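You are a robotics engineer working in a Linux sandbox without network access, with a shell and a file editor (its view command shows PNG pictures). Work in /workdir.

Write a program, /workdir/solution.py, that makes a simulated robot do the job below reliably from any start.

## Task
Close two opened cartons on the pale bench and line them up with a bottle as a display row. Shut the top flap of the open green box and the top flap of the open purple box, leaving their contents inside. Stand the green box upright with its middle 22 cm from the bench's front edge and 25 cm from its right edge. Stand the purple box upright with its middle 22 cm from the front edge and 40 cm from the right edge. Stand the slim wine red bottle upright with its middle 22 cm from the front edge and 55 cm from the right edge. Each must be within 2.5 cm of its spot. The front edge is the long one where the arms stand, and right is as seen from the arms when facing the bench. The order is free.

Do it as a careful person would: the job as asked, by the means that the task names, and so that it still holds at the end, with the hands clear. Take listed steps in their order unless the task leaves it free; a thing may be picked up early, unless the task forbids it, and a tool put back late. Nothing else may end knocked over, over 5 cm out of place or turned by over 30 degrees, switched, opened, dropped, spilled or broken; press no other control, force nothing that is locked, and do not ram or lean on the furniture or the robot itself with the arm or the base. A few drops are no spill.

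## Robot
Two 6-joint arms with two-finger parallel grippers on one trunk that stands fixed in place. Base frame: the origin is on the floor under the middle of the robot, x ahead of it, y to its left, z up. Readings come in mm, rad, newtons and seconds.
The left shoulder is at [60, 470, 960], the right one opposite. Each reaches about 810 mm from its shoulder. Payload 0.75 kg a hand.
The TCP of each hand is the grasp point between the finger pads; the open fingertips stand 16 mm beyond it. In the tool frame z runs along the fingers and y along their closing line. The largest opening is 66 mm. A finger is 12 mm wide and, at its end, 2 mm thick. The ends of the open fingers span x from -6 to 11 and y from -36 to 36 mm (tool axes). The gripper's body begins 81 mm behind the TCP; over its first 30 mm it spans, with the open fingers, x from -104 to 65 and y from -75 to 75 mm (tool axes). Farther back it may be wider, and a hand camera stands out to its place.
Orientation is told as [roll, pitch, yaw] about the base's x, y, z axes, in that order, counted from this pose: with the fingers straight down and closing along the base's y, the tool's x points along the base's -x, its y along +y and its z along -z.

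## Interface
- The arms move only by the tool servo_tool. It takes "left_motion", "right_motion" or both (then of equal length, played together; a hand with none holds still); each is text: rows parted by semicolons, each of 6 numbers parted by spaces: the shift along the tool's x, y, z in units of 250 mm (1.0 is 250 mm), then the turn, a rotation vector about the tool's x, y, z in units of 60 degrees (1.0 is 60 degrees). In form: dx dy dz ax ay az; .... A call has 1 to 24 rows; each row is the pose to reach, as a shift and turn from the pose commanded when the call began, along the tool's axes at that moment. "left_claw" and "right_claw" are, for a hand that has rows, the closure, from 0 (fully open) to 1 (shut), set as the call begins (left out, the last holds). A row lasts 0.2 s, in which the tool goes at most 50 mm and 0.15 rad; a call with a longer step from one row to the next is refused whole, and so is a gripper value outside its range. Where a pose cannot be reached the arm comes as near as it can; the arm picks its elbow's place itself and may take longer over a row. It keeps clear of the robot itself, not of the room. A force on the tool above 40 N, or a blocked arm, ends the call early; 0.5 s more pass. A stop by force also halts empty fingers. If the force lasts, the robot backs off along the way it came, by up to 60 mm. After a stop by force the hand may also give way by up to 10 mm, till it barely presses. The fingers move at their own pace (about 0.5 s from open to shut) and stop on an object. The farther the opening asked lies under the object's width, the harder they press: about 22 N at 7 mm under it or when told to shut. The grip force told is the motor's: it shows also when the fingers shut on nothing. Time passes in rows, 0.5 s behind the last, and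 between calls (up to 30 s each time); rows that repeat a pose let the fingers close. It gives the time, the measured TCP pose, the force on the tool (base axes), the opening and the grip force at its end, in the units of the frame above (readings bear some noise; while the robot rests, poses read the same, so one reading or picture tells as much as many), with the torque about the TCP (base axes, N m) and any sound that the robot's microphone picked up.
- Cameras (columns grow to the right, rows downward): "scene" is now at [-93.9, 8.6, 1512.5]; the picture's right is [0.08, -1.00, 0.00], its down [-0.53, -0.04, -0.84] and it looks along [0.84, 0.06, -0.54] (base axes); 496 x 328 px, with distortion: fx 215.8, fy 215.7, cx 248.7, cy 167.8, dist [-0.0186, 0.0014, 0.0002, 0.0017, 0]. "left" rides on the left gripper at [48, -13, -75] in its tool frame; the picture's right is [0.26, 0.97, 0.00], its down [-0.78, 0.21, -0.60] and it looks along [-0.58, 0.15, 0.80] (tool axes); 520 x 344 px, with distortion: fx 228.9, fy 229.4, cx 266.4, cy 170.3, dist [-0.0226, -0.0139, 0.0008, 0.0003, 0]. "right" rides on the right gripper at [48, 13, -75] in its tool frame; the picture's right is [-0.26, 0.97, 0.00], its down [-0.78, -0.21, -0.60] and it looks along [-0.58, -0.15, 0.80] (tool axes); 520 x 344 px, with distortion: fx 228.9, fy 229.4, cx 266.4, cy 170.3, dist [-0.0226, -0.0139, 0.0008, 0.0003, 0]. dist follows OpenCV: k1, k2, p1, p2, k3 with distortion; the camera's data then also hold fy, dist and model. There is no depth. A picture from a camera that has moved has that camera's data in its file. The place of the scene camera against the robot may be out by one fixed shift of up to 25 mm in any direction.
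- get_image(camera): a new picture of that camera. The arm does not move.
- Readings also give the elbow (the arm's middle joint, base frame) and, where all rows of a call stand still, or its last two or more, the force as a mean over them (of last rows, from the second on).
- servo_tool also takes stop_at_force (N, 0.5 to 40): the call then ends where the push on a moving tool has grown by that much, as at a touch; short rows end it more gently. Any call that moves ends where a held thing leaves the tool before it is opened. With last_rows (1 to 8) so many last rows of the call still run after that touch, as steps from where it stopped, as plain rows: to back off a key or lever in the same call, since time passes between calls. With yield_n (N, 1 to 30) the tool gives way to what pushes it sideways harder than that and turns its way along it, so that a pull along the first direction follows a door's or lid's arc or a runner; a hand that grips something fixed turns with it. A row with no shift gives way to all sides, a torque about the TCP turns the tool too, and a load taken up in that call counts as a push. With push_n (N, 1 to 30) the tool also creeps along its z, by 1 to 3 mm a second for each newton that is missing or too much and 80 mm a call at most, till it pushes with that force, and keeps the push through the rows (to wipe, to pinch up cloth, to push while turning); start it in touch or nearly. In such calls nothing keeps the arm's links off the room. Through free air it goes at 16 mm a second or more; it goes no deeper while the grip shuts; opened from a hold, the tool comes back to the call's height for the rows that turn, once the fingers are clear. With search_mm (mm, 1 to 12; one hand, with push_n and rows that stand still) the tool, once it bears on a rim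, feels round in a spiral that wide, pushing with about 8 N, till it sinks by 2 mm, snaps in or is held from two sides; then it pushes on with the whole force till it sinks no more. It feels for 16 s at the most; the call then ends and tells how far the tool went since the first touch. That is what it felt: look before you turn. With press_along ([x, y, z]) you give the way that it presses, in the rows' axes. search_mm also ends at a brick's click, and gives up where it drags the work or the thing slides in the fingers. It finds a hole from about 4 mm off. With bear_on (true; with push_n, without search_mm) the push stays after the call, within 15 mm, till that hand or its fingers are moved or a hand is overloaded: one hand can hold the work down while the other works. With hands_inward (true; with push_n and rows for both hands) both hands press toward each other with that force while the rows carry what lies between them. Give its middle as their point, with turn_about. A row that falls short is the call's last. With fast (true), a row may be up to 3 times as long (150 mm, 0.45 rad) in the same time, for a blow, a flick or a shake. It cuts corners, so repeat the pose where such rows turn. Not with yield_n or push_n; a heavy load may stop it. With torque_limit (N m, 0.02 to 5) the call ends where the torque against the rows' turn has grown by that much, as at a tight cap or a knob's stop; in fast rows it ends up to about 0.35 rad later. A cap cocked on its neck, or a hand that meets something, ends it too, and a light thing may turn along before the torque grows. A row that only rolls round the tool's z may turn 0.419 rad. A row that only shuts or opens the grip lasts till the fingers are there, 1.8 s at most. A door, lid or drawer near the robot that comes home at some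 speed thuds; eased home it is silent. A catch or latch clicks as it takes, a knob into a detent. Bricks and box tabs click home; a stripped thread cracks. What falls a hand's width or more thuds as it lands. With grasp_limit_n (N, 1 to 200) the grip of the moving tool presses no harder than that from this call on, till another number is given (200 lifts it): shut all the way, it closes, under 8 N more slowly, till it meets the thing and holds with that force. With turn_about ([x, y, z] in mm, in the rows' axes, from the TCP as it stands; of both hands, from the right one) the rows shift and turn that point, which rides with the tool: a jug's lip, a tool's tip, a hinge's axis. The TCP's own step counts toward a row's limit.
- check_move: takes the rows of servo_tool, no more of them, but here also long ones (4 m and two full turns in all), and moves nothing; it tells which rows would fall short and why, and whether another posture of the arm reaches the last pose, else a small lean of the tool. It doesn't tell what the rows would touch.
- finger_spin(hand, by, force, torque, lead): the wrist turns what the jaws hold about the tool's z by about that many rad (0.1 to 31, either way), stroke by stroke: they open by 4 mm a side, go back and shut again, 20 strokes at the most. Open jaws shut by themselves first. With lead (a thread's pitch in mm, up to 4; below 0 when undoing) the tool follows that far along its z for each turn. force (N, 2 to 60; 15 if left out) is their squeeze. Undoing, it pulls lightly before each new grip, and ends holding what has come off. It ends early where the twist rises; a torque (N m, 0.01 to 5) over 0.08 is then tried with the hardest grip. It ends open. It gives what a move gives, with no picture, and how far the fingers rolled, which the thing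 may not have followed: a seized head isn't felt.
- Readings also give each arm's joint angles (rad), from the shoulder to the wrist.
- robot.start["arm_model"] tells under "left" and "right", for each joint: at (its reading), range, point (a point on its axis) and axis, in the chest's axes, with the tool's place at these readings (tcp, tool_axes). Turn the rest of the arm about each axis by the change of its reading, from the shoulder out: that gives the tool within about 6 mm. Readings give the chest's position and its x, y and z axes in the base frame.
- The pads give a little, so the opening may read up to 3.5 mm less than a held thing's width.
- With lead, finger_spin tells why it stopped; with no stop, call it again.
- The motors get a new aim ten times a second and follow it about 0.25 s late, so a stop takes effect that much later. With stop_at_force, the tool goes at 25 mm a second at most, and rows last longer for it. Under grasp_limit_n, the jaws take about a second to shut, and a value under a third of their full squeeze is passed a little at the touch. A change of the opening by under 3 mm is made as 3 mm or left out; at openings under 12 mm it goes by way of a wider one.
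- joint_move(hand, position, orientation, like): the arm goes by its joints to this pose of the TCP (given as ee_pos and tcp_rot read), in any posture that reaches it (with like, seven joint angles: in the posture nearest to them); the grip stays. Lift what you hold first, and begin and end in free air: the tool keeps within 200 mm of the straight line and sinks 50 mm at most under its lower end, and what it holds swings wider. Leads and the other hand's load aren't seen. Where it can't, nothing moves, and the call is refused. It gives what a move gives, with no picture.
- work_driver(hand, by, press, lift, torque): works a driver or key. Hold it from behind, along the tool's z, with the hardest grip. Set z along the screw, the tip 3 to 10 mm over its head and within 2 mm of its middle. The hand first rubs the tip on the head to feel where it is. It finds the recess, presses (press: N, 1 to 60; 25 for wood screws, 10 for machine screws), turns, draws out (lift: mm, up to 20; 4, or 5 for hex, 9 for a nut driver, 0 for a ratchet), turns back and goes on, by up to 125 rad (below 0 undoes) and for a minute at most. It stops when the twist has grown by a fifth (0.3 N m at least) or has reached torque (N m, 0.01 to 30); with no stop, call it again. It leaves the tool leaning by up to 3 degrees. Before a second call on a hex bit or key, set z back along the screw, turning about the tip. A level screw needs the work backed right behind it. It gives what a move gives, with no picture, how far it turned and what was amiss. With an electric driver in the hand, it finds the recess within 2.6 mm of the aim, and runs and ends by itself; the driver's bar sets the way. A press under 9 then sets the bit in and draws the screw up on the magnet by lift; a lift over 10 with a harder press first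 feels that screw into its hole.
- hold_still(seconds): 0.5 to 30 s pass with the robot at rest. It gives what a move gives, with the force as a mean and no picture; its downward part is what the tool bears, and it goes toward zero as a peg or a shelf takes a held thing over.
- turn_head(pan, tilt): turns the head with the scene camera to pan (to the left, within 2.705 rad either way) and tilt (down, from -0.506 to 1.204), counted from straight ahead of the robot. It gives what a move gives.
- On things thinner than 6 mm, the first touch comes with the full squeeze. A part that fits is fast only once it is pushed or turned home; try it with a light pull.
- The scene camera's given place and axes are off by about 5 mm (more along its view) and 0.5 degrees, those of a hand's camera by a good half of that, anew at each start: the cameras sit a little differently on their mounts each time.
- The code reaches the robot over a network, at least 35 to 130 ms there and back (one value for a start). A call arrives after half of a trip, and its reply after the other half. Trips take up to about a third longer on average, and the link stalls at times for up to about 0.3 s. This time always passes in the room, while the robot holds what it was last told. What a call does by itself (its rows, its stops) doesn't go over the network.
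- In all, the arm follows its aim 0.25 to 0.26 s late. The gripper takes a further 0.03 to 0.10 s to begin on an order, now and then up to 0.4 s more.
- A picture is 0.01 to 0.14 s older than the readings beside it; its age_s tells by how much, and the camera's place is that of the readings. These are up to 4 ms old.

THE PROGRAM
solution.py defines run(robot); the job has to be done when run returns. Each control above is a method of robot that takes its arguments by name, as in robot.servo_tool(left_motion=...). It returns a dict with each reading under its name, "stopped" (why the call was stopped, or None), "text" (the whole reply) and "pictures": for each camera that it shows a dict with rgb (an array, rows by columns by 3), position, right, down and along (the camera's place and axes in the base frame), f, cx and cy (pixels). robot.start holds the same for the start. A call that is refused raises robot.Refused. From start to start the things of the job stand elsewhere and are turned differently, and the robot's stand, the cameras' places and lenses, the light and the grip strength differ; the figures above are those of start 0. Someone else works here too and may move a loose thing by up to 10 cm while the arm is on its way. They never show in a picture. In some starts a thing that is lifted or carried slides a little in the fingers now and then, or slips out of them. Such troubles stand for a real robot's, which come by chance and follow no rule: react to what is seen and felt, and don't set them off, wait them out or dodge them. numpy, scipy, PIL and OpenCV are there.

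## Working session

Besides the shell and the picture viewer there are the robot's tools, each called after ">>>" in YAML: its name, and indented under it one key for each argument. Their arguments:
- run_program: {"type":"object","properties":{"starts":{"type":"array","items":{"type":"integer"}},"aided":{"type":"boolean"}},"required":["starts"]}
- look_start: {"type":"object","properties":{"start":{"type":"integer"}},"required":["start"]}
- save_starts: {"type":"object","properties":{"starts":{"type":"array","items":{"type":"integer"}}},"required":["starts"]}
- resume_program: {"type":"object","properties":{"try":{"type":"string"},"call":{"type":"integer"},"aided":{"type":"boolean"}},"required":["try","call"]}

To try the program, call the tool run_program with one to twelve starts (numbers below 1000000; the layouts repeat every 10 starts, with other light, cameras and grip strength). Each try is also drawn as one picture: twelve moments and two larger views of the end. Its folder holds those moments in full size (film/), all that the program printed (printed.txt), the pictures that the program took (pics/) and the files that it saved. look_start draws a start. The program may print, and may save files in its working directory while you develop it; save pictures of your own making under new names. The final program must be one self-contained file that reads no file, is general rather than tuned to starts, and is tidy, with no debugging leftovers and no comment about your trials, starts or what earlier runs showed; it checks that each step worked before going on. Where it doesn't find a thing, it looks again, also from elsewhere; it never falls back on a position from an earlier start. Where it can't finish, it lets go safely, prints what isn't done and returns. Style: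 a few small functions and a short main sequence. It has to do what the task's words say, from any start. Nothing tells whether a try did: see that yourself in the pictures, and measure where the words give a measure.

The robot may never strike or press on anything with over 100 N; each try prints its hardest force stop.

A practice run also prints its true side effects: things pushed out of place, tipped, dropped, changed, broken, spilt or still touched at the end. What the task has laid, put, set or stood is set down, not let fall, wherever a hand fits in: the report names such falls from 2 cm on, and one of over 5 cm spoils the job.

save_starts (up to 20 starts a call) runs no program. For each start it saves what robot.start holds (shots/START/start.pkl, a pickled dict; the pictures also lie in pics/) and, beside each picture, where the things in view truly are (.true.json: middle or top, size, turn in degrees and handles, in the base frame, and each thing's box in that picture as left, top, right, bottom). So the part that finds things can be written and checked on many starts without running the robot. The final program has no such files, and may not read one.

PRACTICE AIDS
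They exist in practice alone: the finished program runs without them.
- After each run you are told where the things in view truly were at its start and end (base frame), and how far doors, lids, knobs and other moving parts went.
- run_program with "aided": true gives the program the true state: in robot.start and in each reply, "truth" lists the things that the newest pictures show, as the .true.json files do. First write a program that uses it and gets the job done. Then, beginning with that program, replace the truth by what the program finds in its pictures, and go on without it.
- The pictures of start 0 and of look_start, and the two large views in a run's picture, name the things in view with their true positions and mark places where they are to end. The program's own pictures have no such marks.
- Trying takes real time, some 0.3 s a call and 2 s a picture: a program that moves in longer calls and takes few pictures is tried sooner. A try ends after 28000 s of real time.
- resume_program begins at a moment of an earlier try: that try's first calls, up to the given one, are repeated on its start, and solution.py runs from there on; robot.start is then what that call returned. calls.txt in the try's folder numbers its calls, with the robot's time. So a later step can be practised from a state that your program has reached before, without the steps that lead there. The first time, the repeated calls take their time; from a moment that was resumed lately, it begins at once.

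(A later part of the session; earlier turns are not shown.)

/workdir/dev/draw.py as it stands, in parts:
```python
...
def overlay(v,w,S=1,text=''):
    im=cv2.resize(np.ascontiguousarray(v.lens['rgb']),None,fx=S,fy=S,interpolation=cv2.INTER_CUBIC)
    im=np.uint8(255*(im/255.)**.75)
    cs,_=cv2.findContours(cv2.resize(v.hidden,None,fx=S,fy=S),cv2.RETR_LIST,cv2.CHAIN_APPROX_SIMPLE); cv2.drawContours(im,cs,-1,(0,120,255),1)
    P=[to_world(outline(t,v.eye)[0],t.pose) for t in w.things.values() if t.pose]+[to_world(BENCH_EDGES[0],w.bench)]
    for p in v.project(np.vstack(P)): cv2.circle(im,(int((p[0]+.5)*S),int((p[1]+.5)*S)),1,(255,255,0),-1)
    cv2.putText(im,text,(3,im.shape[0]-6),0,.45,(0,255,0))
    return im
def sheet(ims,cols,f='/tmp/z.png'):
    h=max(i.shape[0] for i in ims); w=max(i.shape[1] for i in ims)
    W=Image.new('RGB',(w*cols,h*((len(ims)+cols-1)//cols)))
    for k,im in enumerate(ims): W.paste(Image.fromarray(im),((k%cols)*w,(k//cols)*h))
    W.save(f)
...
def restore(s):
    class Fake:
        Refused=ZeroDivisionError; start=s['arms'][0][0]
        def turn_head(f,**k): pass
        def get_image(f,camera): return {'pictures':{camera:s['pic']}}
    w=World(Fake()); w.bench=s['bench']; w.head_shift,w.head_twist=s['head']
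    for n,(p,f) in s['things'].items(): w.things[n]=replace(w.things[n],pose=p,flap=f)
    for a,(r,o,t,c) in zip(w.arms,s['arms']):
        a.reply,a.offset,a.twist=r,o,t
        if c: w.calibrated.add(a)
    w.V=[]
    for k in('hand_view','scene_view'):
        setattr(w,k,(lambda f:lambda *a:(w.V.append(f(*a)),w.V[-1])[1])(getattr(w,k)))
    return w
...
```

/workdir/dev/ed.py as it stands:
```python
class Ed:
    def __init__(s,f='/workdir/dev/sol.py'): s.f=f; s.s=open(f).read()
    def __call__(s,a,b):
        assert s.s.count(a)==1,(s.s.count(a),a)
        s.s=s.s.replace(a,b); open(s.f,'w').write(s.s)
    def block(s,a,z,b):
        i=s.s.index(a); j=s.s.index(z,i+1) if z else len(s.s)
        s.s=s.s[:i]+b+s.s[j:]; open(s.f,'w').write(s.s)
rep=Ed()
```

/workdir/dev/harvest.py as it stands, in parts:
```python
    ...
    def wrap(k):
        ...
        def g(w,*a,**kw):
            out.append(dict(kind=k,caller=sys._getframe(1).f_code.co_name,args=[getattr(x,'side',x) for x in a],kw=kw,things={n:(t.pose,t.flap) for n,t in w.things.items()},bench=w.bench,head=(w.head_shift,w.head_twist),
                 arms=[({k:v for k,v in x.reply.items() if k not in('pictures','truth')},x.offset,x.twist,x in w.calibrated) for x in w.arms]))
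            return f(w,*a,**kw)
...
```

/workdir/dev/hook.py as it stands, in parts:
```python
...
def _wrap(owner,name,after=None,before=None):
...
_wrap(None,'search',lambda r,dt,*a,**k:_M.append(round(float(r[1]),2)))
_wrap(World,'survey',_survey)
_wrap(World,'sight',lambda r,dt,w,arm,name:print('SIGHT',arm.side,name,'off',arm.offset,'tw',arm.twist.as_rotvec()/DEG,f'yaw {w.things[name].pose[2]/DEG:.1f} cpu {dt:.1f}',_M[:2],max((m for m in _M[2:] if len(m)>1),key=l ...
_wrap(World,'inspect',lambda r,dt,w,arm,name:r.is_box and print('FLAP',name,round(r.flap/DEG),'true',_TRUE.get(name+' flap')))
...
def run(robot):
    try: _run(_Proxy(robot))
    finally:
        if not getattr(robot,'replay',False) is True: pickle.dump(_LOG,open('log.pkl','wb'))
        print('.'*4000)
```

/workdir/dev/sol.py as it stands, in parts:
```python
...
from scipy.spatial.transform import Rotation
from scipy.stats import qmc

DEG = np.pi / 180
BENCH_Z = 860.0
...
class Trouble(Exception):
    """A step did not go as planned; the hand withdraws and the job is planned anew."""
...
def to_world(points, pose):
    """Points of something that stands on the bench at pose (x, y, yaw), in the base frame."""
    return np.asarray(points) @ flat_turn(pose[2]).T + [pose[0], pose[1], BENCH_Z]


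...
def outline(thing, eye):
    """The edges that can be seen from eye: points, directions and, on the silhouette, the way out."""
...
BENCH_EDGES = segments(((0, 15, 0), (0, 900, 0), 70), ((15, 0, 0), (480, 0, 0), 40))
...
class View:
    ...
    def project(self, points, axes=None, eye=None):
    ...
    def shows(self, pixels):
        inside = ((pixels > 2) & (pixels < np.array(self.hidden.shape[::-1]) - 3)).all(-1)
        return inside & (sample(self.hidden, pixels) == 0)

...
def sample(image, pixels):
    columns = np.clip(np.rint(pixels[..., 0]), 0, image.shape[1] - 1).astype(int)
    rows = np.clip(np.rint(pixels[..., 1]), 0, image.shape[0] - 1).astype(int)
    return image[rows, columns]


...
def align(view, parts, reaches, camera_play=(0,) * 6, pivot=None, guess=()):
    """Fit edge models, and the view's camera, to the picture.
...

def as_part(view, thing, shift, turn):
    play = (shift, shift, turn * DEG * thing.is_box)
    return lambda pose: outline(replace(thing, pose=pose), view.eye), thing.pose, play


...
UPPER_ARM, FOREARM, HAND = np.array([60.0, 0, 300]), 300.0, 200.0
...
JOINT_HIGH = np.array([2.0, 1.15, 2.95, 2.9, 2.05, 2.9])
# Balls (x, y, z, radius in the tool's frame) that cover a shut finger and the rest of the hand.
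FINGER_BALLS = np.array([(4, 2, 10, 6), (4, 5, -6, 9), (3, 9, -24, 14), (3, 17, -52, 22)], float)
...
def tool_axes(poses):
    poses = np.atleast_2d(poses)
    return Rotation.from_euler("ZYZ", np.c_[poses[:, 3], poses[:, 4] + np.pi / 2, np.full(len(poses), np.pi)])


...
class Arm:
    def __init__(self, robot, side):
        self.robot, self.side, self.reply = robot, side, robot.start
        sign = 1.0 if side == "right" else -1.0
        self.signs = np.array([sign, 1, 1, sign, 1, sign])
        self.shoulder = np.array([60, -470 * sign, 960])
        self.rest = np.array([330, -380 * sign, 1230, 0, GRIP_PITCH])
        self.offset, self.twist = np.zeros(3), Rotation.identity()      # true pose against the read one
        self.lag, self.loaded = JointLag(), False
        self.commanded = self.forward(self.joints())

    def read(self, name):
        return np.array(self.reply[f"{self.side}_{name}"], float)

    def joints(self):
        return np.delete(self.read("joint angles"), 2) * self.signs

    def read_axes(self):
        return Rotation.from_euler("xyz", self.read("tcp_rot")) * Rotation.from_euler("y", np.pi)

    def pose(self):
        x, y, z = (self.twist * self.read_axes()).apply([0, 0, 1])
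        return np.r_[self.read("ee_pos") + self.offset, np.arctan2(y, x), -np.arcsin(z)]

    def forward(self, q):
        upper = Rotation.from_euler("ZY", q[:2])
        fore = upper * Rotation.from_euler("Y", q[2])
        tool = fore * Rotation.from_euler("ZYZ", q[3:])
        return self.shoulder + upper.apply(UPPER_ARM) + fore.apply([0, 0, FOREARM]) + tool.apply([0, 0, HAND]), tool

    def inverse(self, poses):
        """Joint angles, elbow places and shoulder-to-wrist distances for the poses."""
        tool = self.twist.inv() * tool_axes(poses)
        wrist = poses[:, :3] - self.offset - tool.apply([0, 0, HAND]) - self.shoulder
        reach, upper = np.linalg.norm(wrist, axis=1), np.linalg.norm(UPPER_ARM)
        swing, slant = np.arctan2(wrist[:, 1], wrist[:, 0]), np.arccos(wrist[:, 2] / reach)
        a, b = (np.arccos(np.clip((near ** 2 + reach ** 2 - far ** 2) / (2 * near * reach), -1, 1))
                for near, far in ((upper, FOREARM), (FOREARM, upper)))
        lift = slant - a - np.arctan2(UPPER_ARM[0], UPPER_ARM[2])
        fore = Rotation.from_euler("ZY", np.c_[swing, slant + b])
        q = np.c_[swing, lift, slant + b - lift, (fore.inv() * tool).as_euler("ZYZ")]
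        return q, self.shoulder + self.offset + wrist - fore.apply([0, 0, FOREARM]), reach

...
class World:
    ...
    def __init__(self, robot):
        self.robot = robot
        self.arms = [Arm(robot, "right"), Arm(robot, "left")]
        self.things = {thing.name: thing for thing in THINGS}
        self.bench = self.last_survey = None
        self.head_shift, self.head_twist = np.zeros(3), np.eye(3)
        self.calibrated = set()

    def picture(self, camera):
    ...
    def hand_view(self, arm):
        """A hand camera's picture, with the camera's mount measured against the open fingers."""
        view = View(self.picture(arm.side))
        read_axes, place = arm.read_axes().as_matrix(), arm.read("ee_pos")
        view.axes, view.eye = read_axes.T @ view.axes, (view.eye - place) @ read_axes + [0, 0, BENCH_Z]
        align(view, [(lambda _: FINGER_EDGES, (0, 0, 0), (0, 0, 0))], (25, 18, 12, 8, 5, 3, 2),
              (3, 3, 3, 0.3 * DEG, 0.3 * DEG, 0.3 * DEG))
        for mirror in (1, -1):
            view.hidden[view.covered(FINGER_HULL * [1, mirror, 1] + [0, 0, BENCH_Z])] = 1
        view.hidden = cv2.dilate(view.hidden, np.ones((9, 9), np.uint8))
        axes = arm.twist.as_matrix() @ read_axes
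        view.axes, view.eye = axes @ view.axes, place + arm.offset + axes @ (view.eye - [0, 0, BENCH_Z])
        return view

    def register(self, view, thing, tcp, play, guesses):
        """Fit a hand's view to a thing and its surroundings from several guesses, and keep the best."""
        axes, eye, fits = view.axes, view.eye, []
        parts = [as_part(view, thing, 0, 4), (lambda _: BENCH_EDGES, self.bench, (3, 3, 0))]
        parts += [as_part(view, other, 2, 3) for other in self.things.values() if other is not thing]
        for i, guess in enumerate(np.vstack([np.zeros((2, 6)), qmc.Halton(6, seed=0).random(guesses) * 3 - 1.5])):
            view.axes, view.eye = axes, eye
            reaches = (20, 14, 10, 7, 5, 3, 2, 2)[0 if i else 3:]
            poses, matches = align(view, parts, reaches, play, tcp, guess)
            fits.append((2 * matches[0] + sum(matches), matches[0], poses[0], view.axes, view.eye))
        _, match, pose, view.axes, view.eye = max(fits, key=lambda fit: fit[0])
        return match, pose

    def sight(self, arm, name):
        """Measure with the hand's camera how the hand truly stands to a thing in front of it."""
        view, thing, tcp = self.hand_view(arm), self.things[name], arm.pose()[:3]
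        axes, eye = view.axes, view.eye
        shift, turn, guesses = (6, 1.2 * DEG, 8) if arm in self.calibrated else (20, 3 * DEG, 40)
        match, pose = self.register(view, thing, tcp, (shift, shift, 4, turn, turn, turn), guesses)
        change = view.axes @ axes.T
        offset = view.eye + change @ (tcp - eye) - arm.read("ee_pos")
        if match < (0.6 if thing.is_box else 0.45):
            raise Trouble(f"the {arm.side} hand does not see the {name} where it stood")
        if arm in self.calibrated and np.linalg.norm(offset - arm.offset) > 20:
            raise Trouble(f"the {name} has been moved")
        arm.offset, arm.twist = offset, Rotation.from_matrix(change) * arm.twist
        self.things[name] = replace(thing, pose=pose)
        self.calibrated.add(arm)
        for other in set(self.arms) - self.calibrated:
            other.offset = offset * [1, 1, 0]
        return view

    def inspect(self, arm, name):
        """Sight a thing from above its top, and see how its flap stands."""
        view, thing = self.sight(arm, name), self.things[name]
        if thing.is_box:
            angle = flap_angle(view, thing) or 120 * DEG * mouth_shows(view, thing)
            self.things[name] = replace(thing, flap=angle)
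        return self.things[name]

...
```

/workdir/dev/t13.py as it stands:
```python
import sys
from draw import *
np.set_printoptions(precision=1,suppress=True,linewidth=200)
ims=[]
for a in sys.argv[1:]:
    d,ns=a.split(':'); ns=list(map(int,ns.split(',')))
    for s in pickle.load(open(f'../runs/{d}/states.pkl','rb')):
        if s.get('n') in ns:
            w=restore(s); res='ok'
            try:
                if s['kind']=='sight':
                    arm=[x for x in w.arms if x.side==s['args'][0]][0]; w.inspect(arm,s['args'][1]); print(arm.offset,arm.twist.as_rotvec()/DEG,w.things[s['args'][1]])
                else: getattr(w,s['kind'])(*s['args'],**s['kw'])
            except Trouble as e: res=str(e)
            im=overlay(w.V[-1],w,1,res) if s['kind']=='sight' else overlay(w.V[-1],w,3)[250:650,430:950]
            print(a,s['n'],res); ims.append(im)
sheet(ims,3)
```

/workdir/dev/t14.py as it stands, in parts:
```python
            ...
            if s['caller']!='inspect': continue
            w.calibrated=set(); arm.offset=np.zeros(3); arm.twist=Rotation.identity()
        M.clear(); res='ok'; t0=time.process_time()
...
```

```bash
cd /workdir/dev; python3 - <<'EOF'
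from ed import rep
rep.block("    def register(self","        change = view.axes @ axes.T",'''    def register(self, view, thing, tcp, play):
        """Fit a hand's view to a thing and its surroundings from several guesses, and keep the best."""
        axes, eye, fits = view.axes, view.eye, []
        parts = [as_part(view, thing, 0, 3), (lambda _: BENCH_EDGES, self.bench, (3, 3, 0))]
        parts += [as_part(view, other, 2, 2) for other in self.things.values() if other is not thing]
        for guess in [np.zeros(6), *colour_guesses(view, self.things.values(), play, tcp)]:
            view.axes, view.eye = axes, eye
            poses, matches = align(view, parts, (14, 10, 7, 5, 3, 2, 2), play, tcp, guess)
            fits.append((2 * matches[0] + sum(matches), matches[0], poses[0], view.axes, view.eye))
        _, match, pose, view.axes, view.eye = max(fits, key=lambda fit: fit[0])
        return match, pose

    def sight(self, arm, name):
        """Measure with the hand's camera how the hand truly stands to a thing in front of it."""
        view, thing, tcp = self.hand_view(arm), self.things[name], arm.pose()[:3]
        axes, eye = view.axes, view.eye
        shift, turn = (6, 1.2 * DEG) if arm in self.calibrated else (20, 3 * DEG)
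        match, pose = self.register(view, thing, tcp, (shift, shift, 4, turn, turn, turn))
''')
rep("from scipy.stats import qmc\n","")
rep("def as_part(",'''def colour_guesses(view, things, play, pivot):
    """Corrections of the camera, in units of play, that put the things' outlines round their colours."""
    guesses, scores = np.random.default_rng(0).normal(size=(8000, 6)), 0
    shifts, turns = (guesses * play)[:, None, :3], Rotation.from_rotvec((guesses * play)[:, 3:]).as_matrix()
    for thing in things:
        points, _, outward = (column[::3] for column in outline(thing, view.eye))
        evidence = view.evidence(thing)
        for width in (3, 9):
            inner, outer = (view.project((to_world(points + side * outward, thing.pose) - pivot - shifts) @ turns + pivot)
                            for side in (-width, width))
            contrast = sample(evidence, inner) - sample(evidence, outer)
            scores += (contrast * view.shows(inner) * view.shows(outer)).sum(1)
    return guesses[np.argsort(-scores)[:12]]


def as_part(''')
EOF
export OMP_NUM_THREADS=1; python3 t14.py cold ../runs/008_start1 > /tmp/a.txt & python3 t14.py cold ../runs/008_start{4,0}; wait; cat /tmp/a.txt; python3 t13.py 008_start4:9 008_start1:120 008_start0:9
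```

```text
008_start4 9 r p ok [-1.6 30.9  9.1] [ 2.9 -5.   2.1] [0.63, 0.87, 0.92, 0.0] 8/13 yaw err -9.2 flap 132/120 2.2s
008_start0 9 l g ok [24.5 11.4  4.1] [ 2.7 -0.7 -3.4] [0.86, 0.32, 0.71, 0.0] 5/13 yaw err -1.3 flap 120/120 2.7s
008_start0 31 l g ok [21.1  7.8  7. ] [ 2.9 -0.7 -2. ] [0.97, 0.93, 0.74, 0.95] 11/13 yaw err -0.6 flap 120/120 2.1s
008_start0 45 l g ok [21.7  7.8  5.4] [ 2.9 -0.7 -2. ] [0.79, 0.94, 0.85, 0.9] 11/13 yaw err -0.3 flap 0/-0 2.3s
008_start0 51 r p ok [15.7  6.8  0.9] [-2.   0.3  1. ] [0.9, 0.98, 0.88, 0.0] 13/13 yaw err -0.1 flap 120/120 2.2s
008_start0 74 r g ok [18.  11.7  0.7] [-2.4  0.8  0.7] [0.77, 0.94, 0.15, 0.89] 13/13 yaw err 0.0 flap 0/-0 2.4s
008_start0 97 r p ok [19.2  8.6 -2.3] [-2.  -0.   0.7] [0.91, 0.15, 0.77, 0.0] 13/13 yaw err -0.3 flap 120/120 2.7s
008_start0 109 r p ok [22.2  8.9 -3.8] [-2.   0.5  0.5] [0.93, 0.14, 0.83, 0.0] 13/13 yaw err 0.5 flap 0/-0 3.8s
008_start0 115 r p ok [22.8  9.6 -4.1] [-2.   0.4  0.6] [0.92, 0.14, 0.8, 0.0] 13/13 yaw err 0.5 flap 0/-0 3.0s
008_start0 142 l b ok [22.9  9.3  6.3] [ 2.9 -0.8 -1.8] [0.66, 0.75, 0.83, 0.8] 3/13  2.6s
008_start1 14 l g ok [31.9  5.6 -6.1] [-1.4  1.8  1.1] [0.83, 0.74, 0.92, 0.91] 9/13 yaw err -0.2 flap 120/120 3.0s
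008_start1 26 l g ok [32.2  6.6 -7. ] [-1.5  2.2  1. ] [0.84, 0.73, 0.94, 0.89] 2/13 yaw err -1.5 flap 0/-0 2.7s
008_start1 32 r p ok [17.6 -6.  -2.4] [-1.3 -0.1 -0.3] [0.92, 0.87, 0.78, 0.8] 13/13 yaw err 0.8 flap 120/120 2.0s
008_start1 43 r p ok [17.7 -5.3 -3. ] [-1.2 -0.1 -0.3] [0.94, 0.9, 0.8, 0.83] 12/13 yaw err 0.3 flap 118/120 2.5s
008_start1 54 r p ok [17.  -5.8 -3.1] [-1.1 -0.3 -0.3] [0.9, 0.86, 0.78, 0.81] 13/13 yaw err 0.5 flap 118/120 2.5s
008_start1 66 r p ok [18.4 -5.4 -4.6] [-1.2 -0.3 -0.1] [0.93, 0.88, 0.78, 0.83] 11/13 yaw err -0.1 flap 0/-0 2.5s
008_start1 72 r p ok [17.3 -5.4 -3.9] [-1.1 -0.3 -0.3] [0.93, 0.85, 0.8, 0.84] 12/13 yaw err -0.2 flap 0/-0 2.5s
008_start1 95 r g ok [24.8 -4.1 -7.8] [-1.  -1.  -0.3] [0.72, 0.81, 0.79, 0.84] 13/13 yaw err -0.1 flap 0/-0 2.6s
008_start1 120 l b ok [35.5  4.3  2.4] [-0.8  6.4  2. ] [0.58, 0.25, 0.65, 0.56] 6/13  2.7s
[-1.6 30.9  9.1] [ 2.9 -5.   2.1] Thing(name='purple box', size=(76.0, 53.7, 213.5), grip=155, spot=(220, 400), flap=np.float64(2.303834612632515), pose=(np.float64(509.1465364462368), np.float64(-121.30972295556904), np.float64(-0.16206511227056616)))
008_start4:9 9 ok
[34.4  6.4 -3.1] [-1.9  2.7  1.1] Thing(name='bottle', size=(49.0, 49.0, 255.0), grip=150, spot=(220, 550), flap=None, pose=(np.float64(486.8145740262679), np.float64(174.98976360673805), np.float64(0.0)))
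008_start1:120 120 ok
[24.5 11.4  4.1] [ 2.7 -0.7 -3.4] Thing(name='green box', size=(56.4, 42.1, 152.3), grip=112, spot=(220, 250), flap=np.float64(2.0943951023931953), pose=(np.float64(554.7731908984822), np.float64(79.88901831914593), np.float64(-0.031569906674319914)))
008_start0:9 9 ok
```

View /tmp/z.png

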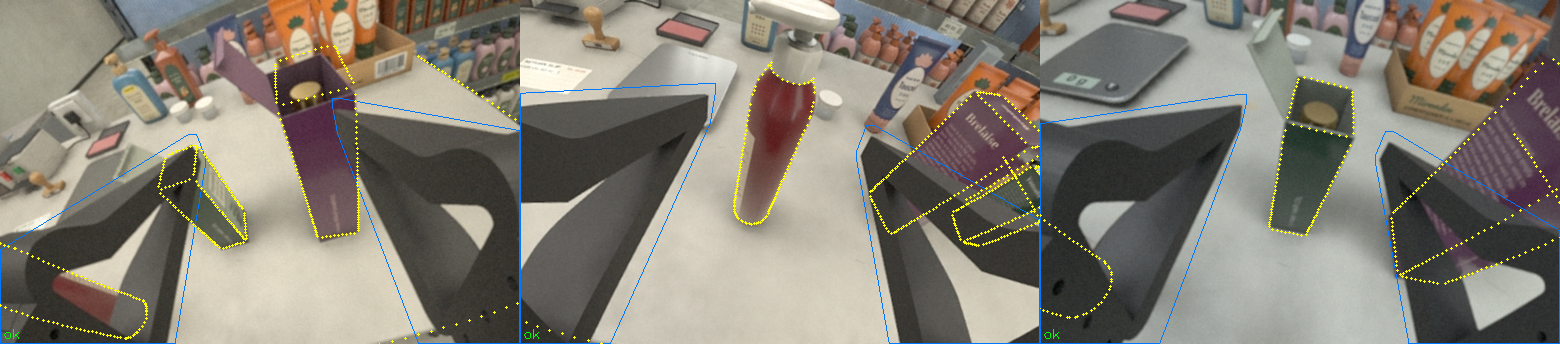

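```bash
cd /workdir/dev; python3 - <<'EOF'
from ed import rep
rep("shift, turn = (6, 1.2 * DEG) if arm in self.calibrated else (20, 3 * DEG)","shift, rise, turn = (6, 4, 1.2 * DEG) if arm in self.calibrated else (20, 9, 3 * DEG)")
rep("(shift, shift, 4, turn, turn, turn))","(shift, shift, rise, turn, turn, turn))")
EOF
cat > t15.py <<'EOF'
from draw import *
np.set_printoptions(precision=1,suppress=True,linewidth=200)
s=[s for s in pickle.load(open('../runs/008_start4/states.pkl','rb')) if s.get('n')==9][0]
ims=[]
al=sol.align
def al2(view,*a,**k):
    e=view.eye.copy(); r=al(view,*a,**k); print(np.round(r[1],2).tolist(),view.eye-e,a[-1]); return r
sol.align=al2
w=restore(s); t=w.things['purple box']; w.things['purple box']=replace(t,pose=(t.pose[0],t.pose[1]+3,0)); arm=w.arms[0]
w.inspect(arm,'purple box'); print(arm.offset,arm.twist.as_rotvec()/DEG,w.things['purple box'])
sheet([overlay(w.V[-1],w,2)],1)
EOF
python3 t15.py
```

```text
[0.72] [ 1.2 -0.1  0.7] (3, 3, 3, 0.005235987755982988, 0.005235987755982988, 0.005235987755982988)
[0.22, 0.82, 0.33, 0.0] [10.5 -3.1 -9.4] [0. 0. 0. 0. 0. 0.]
[0.9, 0.94, 0.91, 0.0] [-8.2 20.4  9.6] [-0.2  1.4  1.2  0.3 -1.7  1.7]
[0.9, 0.94, 0.91, 0.0] [-8.3 20.4  9.7] [ 0.2  1.6  0.9  1.  -1.3  0.5]
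[0.9, 0.97, 0.91, 0.0] [-8.2 20.6  9.7] [1.2 1.5 2.3 0.5 0.3 1. ]
[0.9, 0.94, 0.91, 0.0] [-8.2 20.4  9.7] [ 1.1  1.5  1.6  0.8 -0.1  0.3]
[0.9, 0.94, 0.91, 0.0] [-8.3 20.4  9.7] [0.9 1.4 1.9 0.6 0.3 1.3]
[0.88, 0.52, 0.92, 0.0] [-6.3 19.  10.3] [ 0.9  0.7  2.   2.4 -0.2  1.2]
[0.76, 0.89, 0.9, 0.0] [-6.3 21.6  2.9] [ 0.6  1.8  0.9  0.2 -0.4  0.7]
[0.9, 0.51, 0.92, 0.0] [-7.4 18.5  9.7] [ 0.9  1.   1.4  2.3 -0.1 -0.5]
[0.91, 1.01, 0.91, 0.0] [-7.7 20.9  9.7] [-0.1  1.6  1.   1.2 -1.5  0.7]
[0.62, 0.32, 0.84, 0.0] [14.7 21.4  3.8] [ 0.8  1.3  0.7  1.5 -0.4  1.6]
[0.71, 0.8, 0.87, 0.0] [-6.2 22.4 -0.7] [-0.6  0.9 -0.5  2.  -2.4  0.7]
[0.9, 0.97, 0.91, 0.0] [-8.2 20.5  9.6] [1.5 1.1 1.8 0.8 0.5 1.1]
[-2.3 27.4 15.6] [ 3.1 -5.1  2.8] Thing(name='purple box', size=(76.0, 53.7, 213.5), grip=155, spot=(220, 400), flap=np.float64(2.129301687433082), pose=(np.float64(509.1465364462368), np.float64(-118.30972295556904), np.float64(-0.010172665699129276)))
```

View /tmp/z.png

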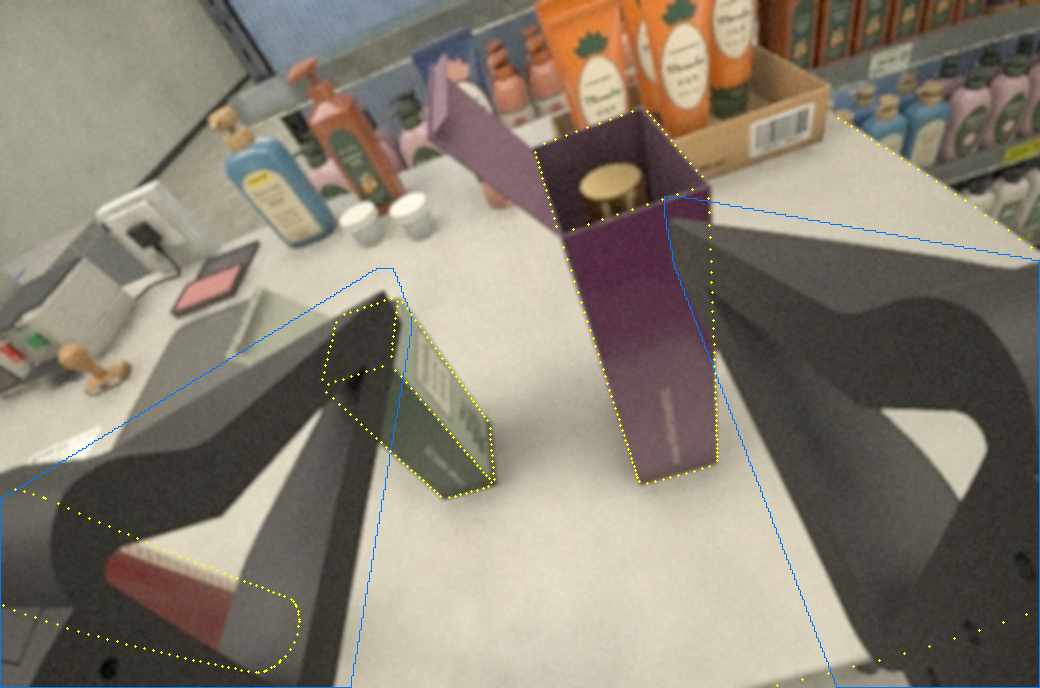

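```bash
cd /workdir/dev; python3 - <<'EOF'
from ed import rep
rep('''        self.offset, self.twist = np.zeros(3), Rotation.identity()      # true pose against the read one
''','''        self.bias, self.offset = np.zeros(6), np.zeros(3)       # true joints and place against the read ones
        self.cover, self.calibrated = np.diag(BIAS_SPREAD) ** 2, False
''')
rep('''        x, y, z = (self.twist * self.read_axes()).apply([0, 0, 1])
        return np.r_[self.read("ee_pos") + self.offset, np.arctan2(y, x), -np.arcsin(z)]
''','''        place, axes = self.true_frame()
        x, y, z = axes.apply([0, 0, 1])
        return np.r_[place, np.arctan2(y, x), -np.arcsin(z)]

    def true_frame(self, change=0):
        place, axes = self.forward(self.joints() + self.bias + change)
        return place + self.offset, axes

    def calibrate(self, place, axes):
        """A Kalman step on the joints' bias and the frame's offset, from a sighted pose of the hand."""
        here, turned = self.true_frame()
        frames = [(place, axes), *map(self.true_frame, np.eye(6) * 1e-4)]
        miss, *slopes = [np.r_[p - here, (a * turned.inv()).as_rotvec()] for p, a in frames]
        jacobian = np.c_[np.transpose(slopes) / 1e-4, np.eye(6, 3)]
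        self.cover += np.diag(BIAS_DRIFT) ** 2
        gain = self.cover @ jacobian.T @ np.linalg.inv(jacobian @ self.cover @ jacobian.T + np.diag(SIGHT_NOISE) ** 2)
        self.cover -= gain @ jacobian @ self.cover
        self.bias, self.offset = np.split(np.r_[self.bias, self.offset] + gain @ miss, [6])
        self.calibrated = True
''')
rep("tool = self.twist.inv() * tool_axes(poses)","tool = tool_axes(poses)")
rep("return q, self.shoulder + self.offset + wrist","return q - self.bias, self.shoulder + self.offset + wrist")
rep("# Balls (x, y, z, radius in",'''BIAS_SPREAD = np.r_[np.array([0.6, 0.5, 0.6, 2, 2.5, 2.5]) * DEG, 18, 18, 3]
BIAS_DRIFT = np.r_[np.array([0.15, 0.15, 0.15, 0.4, 0.4, 0.4]) * DEG, 3, 3, 2]
SIGHT_NOISE = np.repeat([0.7, 0.4 * DEG], 3)
# Balls (x, y, z, radius in''')
rep("        self.calibrated = set()\n","")
rep('''        axes = arm.twist.as_matrix() @ read_axes
        view.axes, view.eye = axes @ view.axes, place + arm.offset + axes @ (view.eye - [0, 0, BENCH_Z])
''','''        place, axes = arm.true_frame()
        view.axes, view.eye = axes.as_matrix() @ view.axes, place + axes.apply(view.eye - [0, 0, BENCH_Z])
''')
rep.block("    def sight(self","    def inspect(",'''    def sight(self, arm, name):
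        """Measure with the hand's camera how the hand truly stands to a thing in front of it."""
        view, thing, (tcp, tool) = self.hand_view(arm), self.things[name], arm.true_frame()
        axes, eye, wrist = view.axes, view.eye, tcp - tool.apply([0, 0, HAND])
        shift, turn = (6, 1.2 * DEG) if arm.calibrated else (20, 3 * DEG)
        match, pose = self.register(view, thing, wrist, (shift, shift, 5, turn, turn, turn))
        change = Rotation.from_matrix(view.axes @ axes.T)
        place = view.eye + change.apply(tcp - eye)
        if match < (0.65 if thing.is_box else 0.45) or (arm.calibrated and np.linalg.norm(place - tcp) > 22):
            raise Trouble(f"the {arm.side} hand does not see the {name} where it stood")
        arm.calibrate(place, change * tool)
        self.things[name] = replace(thing, pose=pose)
        for other in self.arms:
            if not other.calibrated:
                other.offset = arm.offset * [1, 1, 0]
        return view

''')
rep("def register(self, view, thing, tcp, play):","def register(self, view, thing, pivot, play):")
rep("self.things.values(), play, tcp)]","self.things.values(), play, pivot)]")
rep("play, tcp, guess)","play, pivot, guess)")
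from ed import Ed
h=Ed('hook.py')
h("'tw',arm.twist.as_rotvec()/DEG,","'bias',arm.bias/DEG,")
h("_wrap(World,'survey',_survey)","_wrap(World,'survey',_survey)\n_wrap(Arm,'calibrate',None,lambda a,p,r:print('MISS',p-a.true_frame()[0],(r*a.true_frame()[1].inv()).as_rotvec()/DEG,end=' '))")
h("print('.'*4000)","print(' '*4000+'.')")
h=Ed('harvest.py'); h("x.offset,x.twist,x in w.calibrated","x.offset,(x.bias,x.cover.copy()),x.calibrated")
h=Ed('draw.py'); h("a.reply,a.offset,a.twist=r,o,t\n        if c: w.calibrated.add(a)","a.reply,a.offset,(a.bias,a.cover),a.calibrated=r,o,t,c")
h=Ed('t13.py'); h("arm.twist.as_rotvec()","arm.bias")
h=Ed('t14.py'); h("arm.twist.as_rotvec()","arm.bias"); h("w.calibrated=set(); arm.offset=np.zeros(3); arm.twist=Rotation.identity()","arm.calibrated=False; arm.offset=np.zeros(3); arm.bias=np.zeros(6); arm.cover=np.diag(BIAS_SPREAD)**2")
EOF
grep -n "twist" sol.py; python3 - <<'EOF'
import pickle
from sol import *
L=pickle.load(open('../runs/008_start1/log.pkl','rb'))
class F: start=L[0][2]
E=[]
for side in('left','right'):
    a=Arm(F,side)
    for n,k,r in L:
        if r and 'left_ee_pos' in r: a.reply=r; p,R=a.true_frame(); E.append(np.r_[p-a.read('ee_pos'),(R*a.read_axes().inv()).as_rotvec()/DEG])
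print(np.mean(E,0),np.std(E,0))
EOF
cat sol.py hook.py > ../solution.py
```

```text
541:        self.head_shift, self.head_twist = np.zeros(3), np.eye(3)
548:        view.axes, view.eye = self.head_twist @ view.axes, view.eye + self.head_shift
560:        self.bench, self.head_shift, self.head_twist = poses[0], view.eye - eye, view.axes @ axes.T
[ 0.37297672 -0.01164559  0.1187905   0.00521549 -0.04825663  0.00294989] [0.1927733  0.42227791 0.32988321 0.06908476 0.04554512 0.06382419]
```

>>> run_program:
  starts: [4,1,2,5,6,8]
  aided: true

```text
start 4: the program crashed; ended at 101 s after 45 calls; force stops 0; side effects: sage box is still touched; picture: runs/009_start4/film.png
truly, at the start (base frame, mm): locked wine red rinse bottle middle [415.0, 174.0, 987.0], turned -110.0 degrees; bench front strip top [470.0, 300.0, 860.0], turned -90.0 degrees; sage green hair oil box flap middle [517.0, 54.0, 1034.0], turned to 120.0 degrees (shut 0.0, open 160.0); plum shampoo box flap middle [497.0, -89.0, 1099.0], turned to 120.0 degrees (shut 0.0, open 160.0); plum shampoo box middle [497.0, -130.0, 966.0], turned 0.0 degrees; sage green hair oil box middle [517.0, 20.0, 936.0], turned 0.0 degrees
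truly, at the end (base frame, mm): locked wine red rinse bottle middle [415.0, 174.0, 987.0], turned -110.0 degrees; bench front strip top [470.0, 300.0, 860.0], turned -90.0 degrees; sage green hair oil box flap middle [568.0, -312.0, 1034.0], turned to 120.1 degrees (shut 0.0, open 160.0); plum shampoo box flap middle [497.0, -132.0, 1073.0], turned to -0.0 degrees (shut 0.0, open 160.0); plum shampoo box middle [497.0, -130.0, 966.0], turned 0.0 degrees; sage green hair oil box middle [569.0, -346.0, 936.0], turned 1.0 degrees; hair oil flask middle [569.0, -346.0, 933.0], turned 1.0 degrees; orange conditioner tube middle [817.0, -275.0, 963.0], turned -92.0 degrees; orange conditioner tube middle [817.0, -189.0, 963.0], turned -90.0 degrees; cardboard delivery tray middle [857.0, -275.0, 890.0], turned -90.0 degrees; orange conditioner tube middle [897.0, -361.0, 963.0], turned -89.0 degrees; orange conditioner tube middle [897.0, -275.0, 963.0], turned -89.0 degrees; orange conditioner tube middle [897.0, -189.0, 963.0], turned -93.0 degrees; navy hair mask tube middle [887.0, -50.0, 964.0], turned -78.0 degrees; grey hair milk box middle [1010.0, -330.0, 952.0], turned -95.0 degrees
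truly, parts that move: sage green hair oil box flap turns from 0 (shut) to 160 (open) degrees: 120 at the start, 120 to 120.1 on the way, 120.1 at the end; plum shampoo box flap turns from 0 (shut) to 160 (open) degrees: 120 at the start, -0 to 120 on the way, -0 at the end; check scale tare button slides from 0 (shut) to 2 (open) mm: -0 at the start, -0 to -0 on the way, -0 at the end; hair mask flip lid turns from 0 (shut) to 150 (open) degrees: -0 at the start, -0 to -0 on the way, -0 at the end
                                                                                                                                                                                                                                                                                                                                                                                                                                                                                                                                                                                                                                                                                                                                                                                                                                                                                                                                          .
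Traceback (most recent call last):
  File "solution.py", line 997, in run
    try: _run(_Proxy(robot))
         ~~~~^^^^^^^^^^^^^^^
  File "solution.py", line 934, in run
    do_step(world, *step)
    ~~~~~~~^^^^^^^^^^^^^^
  File "solution.py", line 909, in do_step
    carry(world, arm, name, goal)
    ~~~~~^^^^^^^^^^^^^^^^^^^^^^^^
  File "solution.py", line 872, in carry
    set_down(arm, poses[-1] - [0, 0, CARRY_HEIGHT, 0, 0])
    ~~~~~~~~^^^^^^^^^^^^^^^^^^^^^^^^^^^^^^^^^^^^^^^^^^^^^
  File "solution.py", line 855, in set_down
    press_down(arm, pose)
    ~~~~~~~~~~^^^^^^^^^^^
  File "solution.py", line 817, in press_down
    arm.follow(arm.inverse(path)[0], free=False)
    ~~~~~~~~~~^^^^^^^^^^^^^^^^^^^^^^^^^^^^^^^^^^
  File "solution.py", line 510, in follow
    self.send(commands, claw)
    ~~~~~~~~~^^^^^^^^^^^^^^^^
  File "solution.py", line 491, in send
    self.reply, self.commanded = self.robot.servo_tool(**order), part[-1]
                                 ~~~~~~~~~~~~~~~~~~~~~^^^^^^^^^
  File "solution.py", line 969, in f
    print(t+_truth(r)); return {k:v for k,v in r.items() if k!='truth'}
            ~~~~~~^^^
  File "solution.py", line 950, in _truth
    k={'sage':'green box','plum':'purple box','locked':'bottle'}[t['name'].split()[0]]
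      ~~~~~~~~~~~~~~~~~~~~~~~~~~~~~~~~~~~~~~~~~~~~~~~~~~~~~~~~~~^^^^^^^^^^^^^^^^^^^^^^
KeyError: 'grey'

start 1: the program ran to its end; ended at 272 s after 140 calls; force stops 0; side effects: none; picture: runs/009_start1/film.png
truly, at the start (base frame, mm): locked wine red rinse bottle middle [456.0, 185.0, 987.0], turned -165.0 degrees; bench front strip top [420.0, 300.0, 860.0], turned -90.0 degrees; sage green hair oil box flap middle [357.0, 54.0, 1034.0], turned to 120.0 degrees (shut 0.0, open 160.0); plum shampoo box flap middle [337.0, -89.0, 1099.0], turned to 120.0 degrees (shut 0.0, open 160.0); plum shampoo box middle [337.0, -130.0, 966.0], turned 0.0 degrees; sage green hair oil box middle [357.0, 20.0, 936.0], turned 0.0 degrees; repair shampoo flask middle [337.0, -130.0, 964.0], turned 0.0 degrees; check scale tare button middle [604.0, 305.0, 879.0], slid to -0.0 (shut 0.0, open 2.0)
truly, at the end (base frame, mm): locked wine red rinse bottle middle [506.0, 98.0, 987.0], turned -167.0 degrees; bench front strip top [420.0, 300.0, 860.0], turned -90.0 degrees; sage green hair oil box flap middle [508.0, -204.0, 1012.0], turned to -0.0 degrees (shut 0.0, open 160.0); plum shampoo box flap middle [510.0, -55.0, 1073.0], turned to -0.0 degrees (shut 0.0, open 160.0); plum shampoo box middle [509.0, -53.0, 966.0], turned 21.0 degrees; sage green hair oil box middle [508.0, -202.0, 936.0], turned -2.0 degrees
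truly, parts that move: sage green hair oil box flap turns from 0 (shut) to 160 (open) degrees: 120 at the start, -0 to 120 on the way, -0 at the end; plum shampoo box flap turns from 0 (shut) to 160 (open) degrees: 120 at the start, 0 to 120 on the way, -0 at the end; check scale tare button slides from 0 (shut) to 2 (open) mm: -0 at the start, -0 to -0 on the way, -0 at the end; hair mask flip lid turns from 0 (shut) to 150 (open) degrees: -0 at the start, -0 to -0 on the way, -0 at the end; conditioner flip lid turns from 0 (shut) to 150 (open) degrees: -0 at the start, -0 to -0 on the way, -0 at the end
                                                                                                                                                                                                                                                                                                                                                                                                                                                                                                                                                                                                                                                                                                                                                                                                                                                                                                                                                                                                                                                                                                                                                                                                                                                                                                                                                                                                                                                                                                                                                                                                                                                                                                                                                                                                                                                         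                                                                                                                                                                                                                                                                                                                                                                                                                                                                                                                                                                                                                                                                                                                                         .

start 2: the program ran to its end; ended at 260 s after 133 calls; force stops 0; side effects: none; picture: runs/009_start2/film.png
truly, at the start (base frame, mm): locked wine red rinse bottle middle [479.0, 222.0, 987.0], turned -104.0 degrees; bench front strip top [470.0, 350.0, 860.0], turned -90.0 degrees; sage green hair oil box flap middle [409.0, 104.0, 1034.0], turned to 120.0 degrees (shut 0.0, open 160.0); plum shampoo box flap middle [389.0, -39.0, 1099.0], turned to 120.0 degrees (shut 0.0, open 160.0); plum shampoo box middle [389.0, -80.0, 966.0], turned 0.0 degrees; sage green hair oil box middle [409.0, 70.0, 936.0], turned 0.0 degrees
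truly, at the end (base frame, mm): locked wine red rinse bottle middle [557.0, 145.0, 987.0], turned -104.0 degrees; bench front strip top [470.0, 350.0, 860.0], turned -90.0 degrees; sage green hair oil box flap middle [557.0, -153.0, 1012.0], turned to -0.0 degrees (shut 0.0, open 160.0); plum shampoo box flap middle [559.0, -2.0, 1073.0], turned to -0.0 degrees (shut 0.0, open 160.0); plum shampoo box middle [558.0, 0.0, 966.0], turned 17.0 degrees; sage green hair oil box middle [557.0, -152.0, 936.0], turned -2.0 degrees
truly, parts that move: sage green hair oil box flap turns from 0 (shut) to 160 (open) degrees: 120 at the start, -0 to 120 on the way, -0 at the end; plum shampoo box flap turns from 0 (shut) to 160 (open) degrees: 120 at the start, -0 to 120 on the way, -0 at the end; hair mask flip lid turns from 0 (shut) to 150 (open) degrees: -0 at the start, -0 to -0 on the way, -0 at the end; conditioner flip lid turns from 0 (shut) to 150 (open) degrees: -0 at the start, -0 to -0 on the way, -0 at the end; conditioner flip lid turns from 0 (shut) to 150 (open) degrees: -0 at the start, -0 to -0 on the way, -0 at the end; conditioner flip lid turns from 0 (shut) to 150 (open) degrees: -0 at the start, -0 to -0 on the way, -0 at the end; check scale tare button slides from 0 (shut) to 2 (open) mm: -0 at the start, -0 to -0 on the way, -0 at the end
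                                                                                                                                                                                                                                                                                                                                                                                                                                                                                                                                                                                                                                                                                                                                                                                                                                                                                                                                                                                                                                                                                                                                                                                                                                                                                                                                                                                                                                                                                                                                                                                                                                                                                                                                                                                                                                                                                                                                                                                                                                                                                                                                                                                                                                                                                                                                                                                                                                                                                                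                                                                                                  .

start 5: the program ran to its end; ended at 272 s after 135 calls; force stops 0; side effects: none; picture: runs/009_start5/film.png
truly, at the start (base frame, mm): locked wine red rinse bottle middle [423.0, 196.0, 987.0], turned 120.0 degrees; bench front strip top [420.0, 300.0, 860.0], turned -90.0 degrees; sage green hair oil box flap middle [457.0, 54.0, 1034.0], turned to 120.0 degrees (shut 0.0, open 160.0); plum shampoo box flap middle [437.0, -89.0, 1099.0], turned to 120.0 degrees (shut 0.0, open 160.0); plum shampoo box middle [437.0, -130.0, 966.0], turned 0.0 degrees; sage green hair oil box middle [457.0, 20.0, 936.0], turned 0.0 degrees; repair shampoo flask middle [437.0, -130.0, 964.0], turned 0.0 degrees
truly, at the end (base frame, mm): locked wine red rinse bottle middle [516.0, 99.0, 987.0], turned 119.0 degrees; bench front strip top [420.0, 300.0, 860.0], turned -90.0 degrees; sage green hair oil box flap middle [510.0, -201.0, 1012.0], turned to -0.0 degrees (shut 0.0, open 160.0); plum shampoo box flap middle [509.0, -49.0, 1073.0], turned to -0.0 degrees (shut 0.0, open 160.0); plum shampoo box middle [508.0, -47.0, 966.0], turned 12.0 degrees; sage green hair oil box middle [510.0, -199.0, 936.0], turned 0.0 degrees
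truly, parts that move: sage green hair oil box flap turns from 0 (shut) to 160 (open) degrees: 120 at the start, -0 to 120.2 on the way, -0 at the end; plum shampoo box flap turns from 0 (shut) to 160 (open) degrees: 120 at the start, -0 to 120 on the way, -0 at the end; check scale tare button slides from 0 (shut) to 2 (open) mm: -0 at the start, -0 to -0 on the way, -0 at the end; hair mask flip lid turns from 0 (shut) to 150 (open) degrees: -0 at the start, -0 to -0 on the way, -0 at the end; copper brown shampoo bottle pump slides from 0 (shut) to 8 (open) mm: -0 at the start, -0 to -0 on the way, -0 at the end
                                                                                                                                                                                                                                                                                                                                                                                                                                                                                                                                                                                                                                                                                                                                                                                                                                                                                                                                                                                                                                                                                                                                                                                                                                                                                                                                                                                                                                                                                                                                                                                                                                                                                                                                                                                                                                                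                                                                                                                                                                                                                                                                                                                                                                                                                                                                                                                                                                                                                                                                                                                                                  .

start 6: the program ran to its end; ended at 228 s after 115 calls; force stops 0; side effects: none; picture: runs/009_start6/film.png
truly, at the start (base frame, mm): locked wine red rinse bottle middle [376.0, 180.0, 987.0], turned 141.0 degrees; bench front strip top [370.0, 300.0, 860.0], turned -90.0 degrees; sage green hair oil box flap middle [389.0, 54.0, 1034.0], turned to 120.0 degrees (shut 0.0, open 160.0); plum shampoo box flap middle [369.0, -89.0, 1099.0], turned to 120.0 degrees (shut 0.0, open 160.0); plum shampoo box middle [369.0, -130.0, 966.0], turned 0.0 degrees; sage green hair oil box middle [389.0, 20.0, 936.0], turned 0.0 degrees; repair shampoo flask middle [369.0, -130.0, 964.0], turned 0.0 degrees; return slip card middle [575.0, 580.0, 860.0], turned -86.0 degrees
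truly, at the end (base frame, mm): locked wine red rinse bottle middle [465.0, 101.0, 987.0], turned 141.0 degrees; bench front strip top [370.0, 300.0, 860.0], turned -90.0 degrees; sage green hair oil box flap middle [460.0, -203.0, 1012.0], turned to -0.0 degrees (shut 0.0, open 160.0); plum shampoo box flap middle [460.0, -50.0, 1073.0], turned to -0.0 degrees (shut 0.0, open 160.0); plum shampoo box middle [459.0, -48.0, 966.0], turned 20.0 degrees; sage green hair oil box middle [460.0, -202.0, 936.0], turned -1.0 degrees; check scale tare button middle [554.0, 305.0, 879.0], slid to -0.0 (shut 0.0, open 2.0)
truly, parts that move: sage green hair oil box flap turns from 0 (shut) to 160 (open) degrees: 120 at the start, -0 to 120 on the way, -0 at the end; plum shampoo box flap turns from 0 (shut) to 160 (open) degrees: 120 at the start, -0 to 120 on the way, -0 at the end; hair mask flip lid turns from 0 (shut) to 150 (open) degrees: -0 at the start, -0 to -0 on the way, -0 at the end; check scale tare button slides from 0 (shut) to 2 (open) mm: -0 at the start, -0 to -0 on the way, -0 at the end; copper brown shampoo bottle pump slides from 0 (shut) to 8 (open) mm: -0 at the start, -0 to -0 on the way, -0 at the end
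                                                                                                                                                                                                                                                                                                                                                                                                                                                                                                                                                                                                                                                                                                                                                                                                                                                                                                                                                                                                                                                                                                                                                                                                                                                                                                                                                                                                                                                                                                                                                                                                                                                                                                                                                                                                                                                                                                                                                                                                                                                                                                                                                                                                                                                                                                                                                                                                                                                                                                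                                                                                                  .

start 8: the program ran to its end; ended at 284 s after 141 calls; force stops 0; side effects: none; picture: runs/009_start8/film.png
truly, at the start (base frame, mm): locked wine red rinse bottle middle [510.0, 242.0, 987.0], turned -106.0 degrees; bench front strip top [420.0, 350.0, 860.0], turned -90.0 degrees; sage green hair oil box flap middle [461.0, 104.0, 1034.0], turned to 120.0 degrees (shut 0.0, open 160.0); plum shampoo box flap middle [441.0, -39.0, 1099.0], turned to 120.0 degrees (shut 0.0, open 160.0); plum shampoo box middle [441.0, -80.0, 966.0], turned 0.0 degrees; sage green hair oil box middle [461.0, 70.0, 936.0], turned 0.0 degrees; check scale tare button middle [604.0, 355.0, 879.0], slid to -0.0 (shut 0.0, open 2.0)
truly, at the end (base frame, mm): locked wine red rinse bottle middle [502.0, 148.0, 987.0], turned -105.0 degrees; bench front strip top [420.0, 350.0, 860.0], turned -90.0 degrees; sage green hair oil box flap middle [509.0, -152.0, 1012.0], turned to -0.0 degrees (shut 0.0, open 160.0); plum shampoo box flap middle [508.0, -2.0, 1073.0], turned to -0.0 degrees (shut 0.0, open 160.0); plum shampoo box middle [508.0, 0.0, 966.0], turned 0.0 degrees; sage green hair oil box middle [510.0, -150.0, 936.0], turned -6.0 degrees
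truly, parts that move: sage green hair oil box flap turns from 0 (shut) to 160 (open) degrees: 120 at the start, -0 to 120 on the way, -0 at the end; plum shampoo box flap turns from 0 (shut) to 160 (open) degrees: 120 at the start, -0 to 120 on the way, -0 at the end; check scale tare button slides from 0 (shut) to 2 (open) mm: -0 at the start, -0 to -0 on the way, -0 at the end; hair mask flip lid turns from 0 (shut) to 150 (open) degrees: -0 at the start, -0 to -0 on the way, -0 at the end; slate blue tester bottle pump slides from 0 (shut) to 8 (open) mm: -0 at the start, -0 to -0 on the way, -0 at the end; copper brown shampoo bottle pump slides from 0 (shut) to 8 (open) mm: -0 at the start, -0 to -0 on the way, -0 at the end
                                                                                                                                                                                                                                                                                                                                                                                                                                                                                                                                                                                                                                                                                                                                                                                                                                                                                                                                                                                                                                                                                                                                                                                                                                                                                                                                                                                                                                                                                                                                                                                                                                                                                                                          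                                                                                                                                                                                                                                                                                                                                                                                                                                                                                                                                                                                                                                                                                                                                                                                                                                                                        .
```

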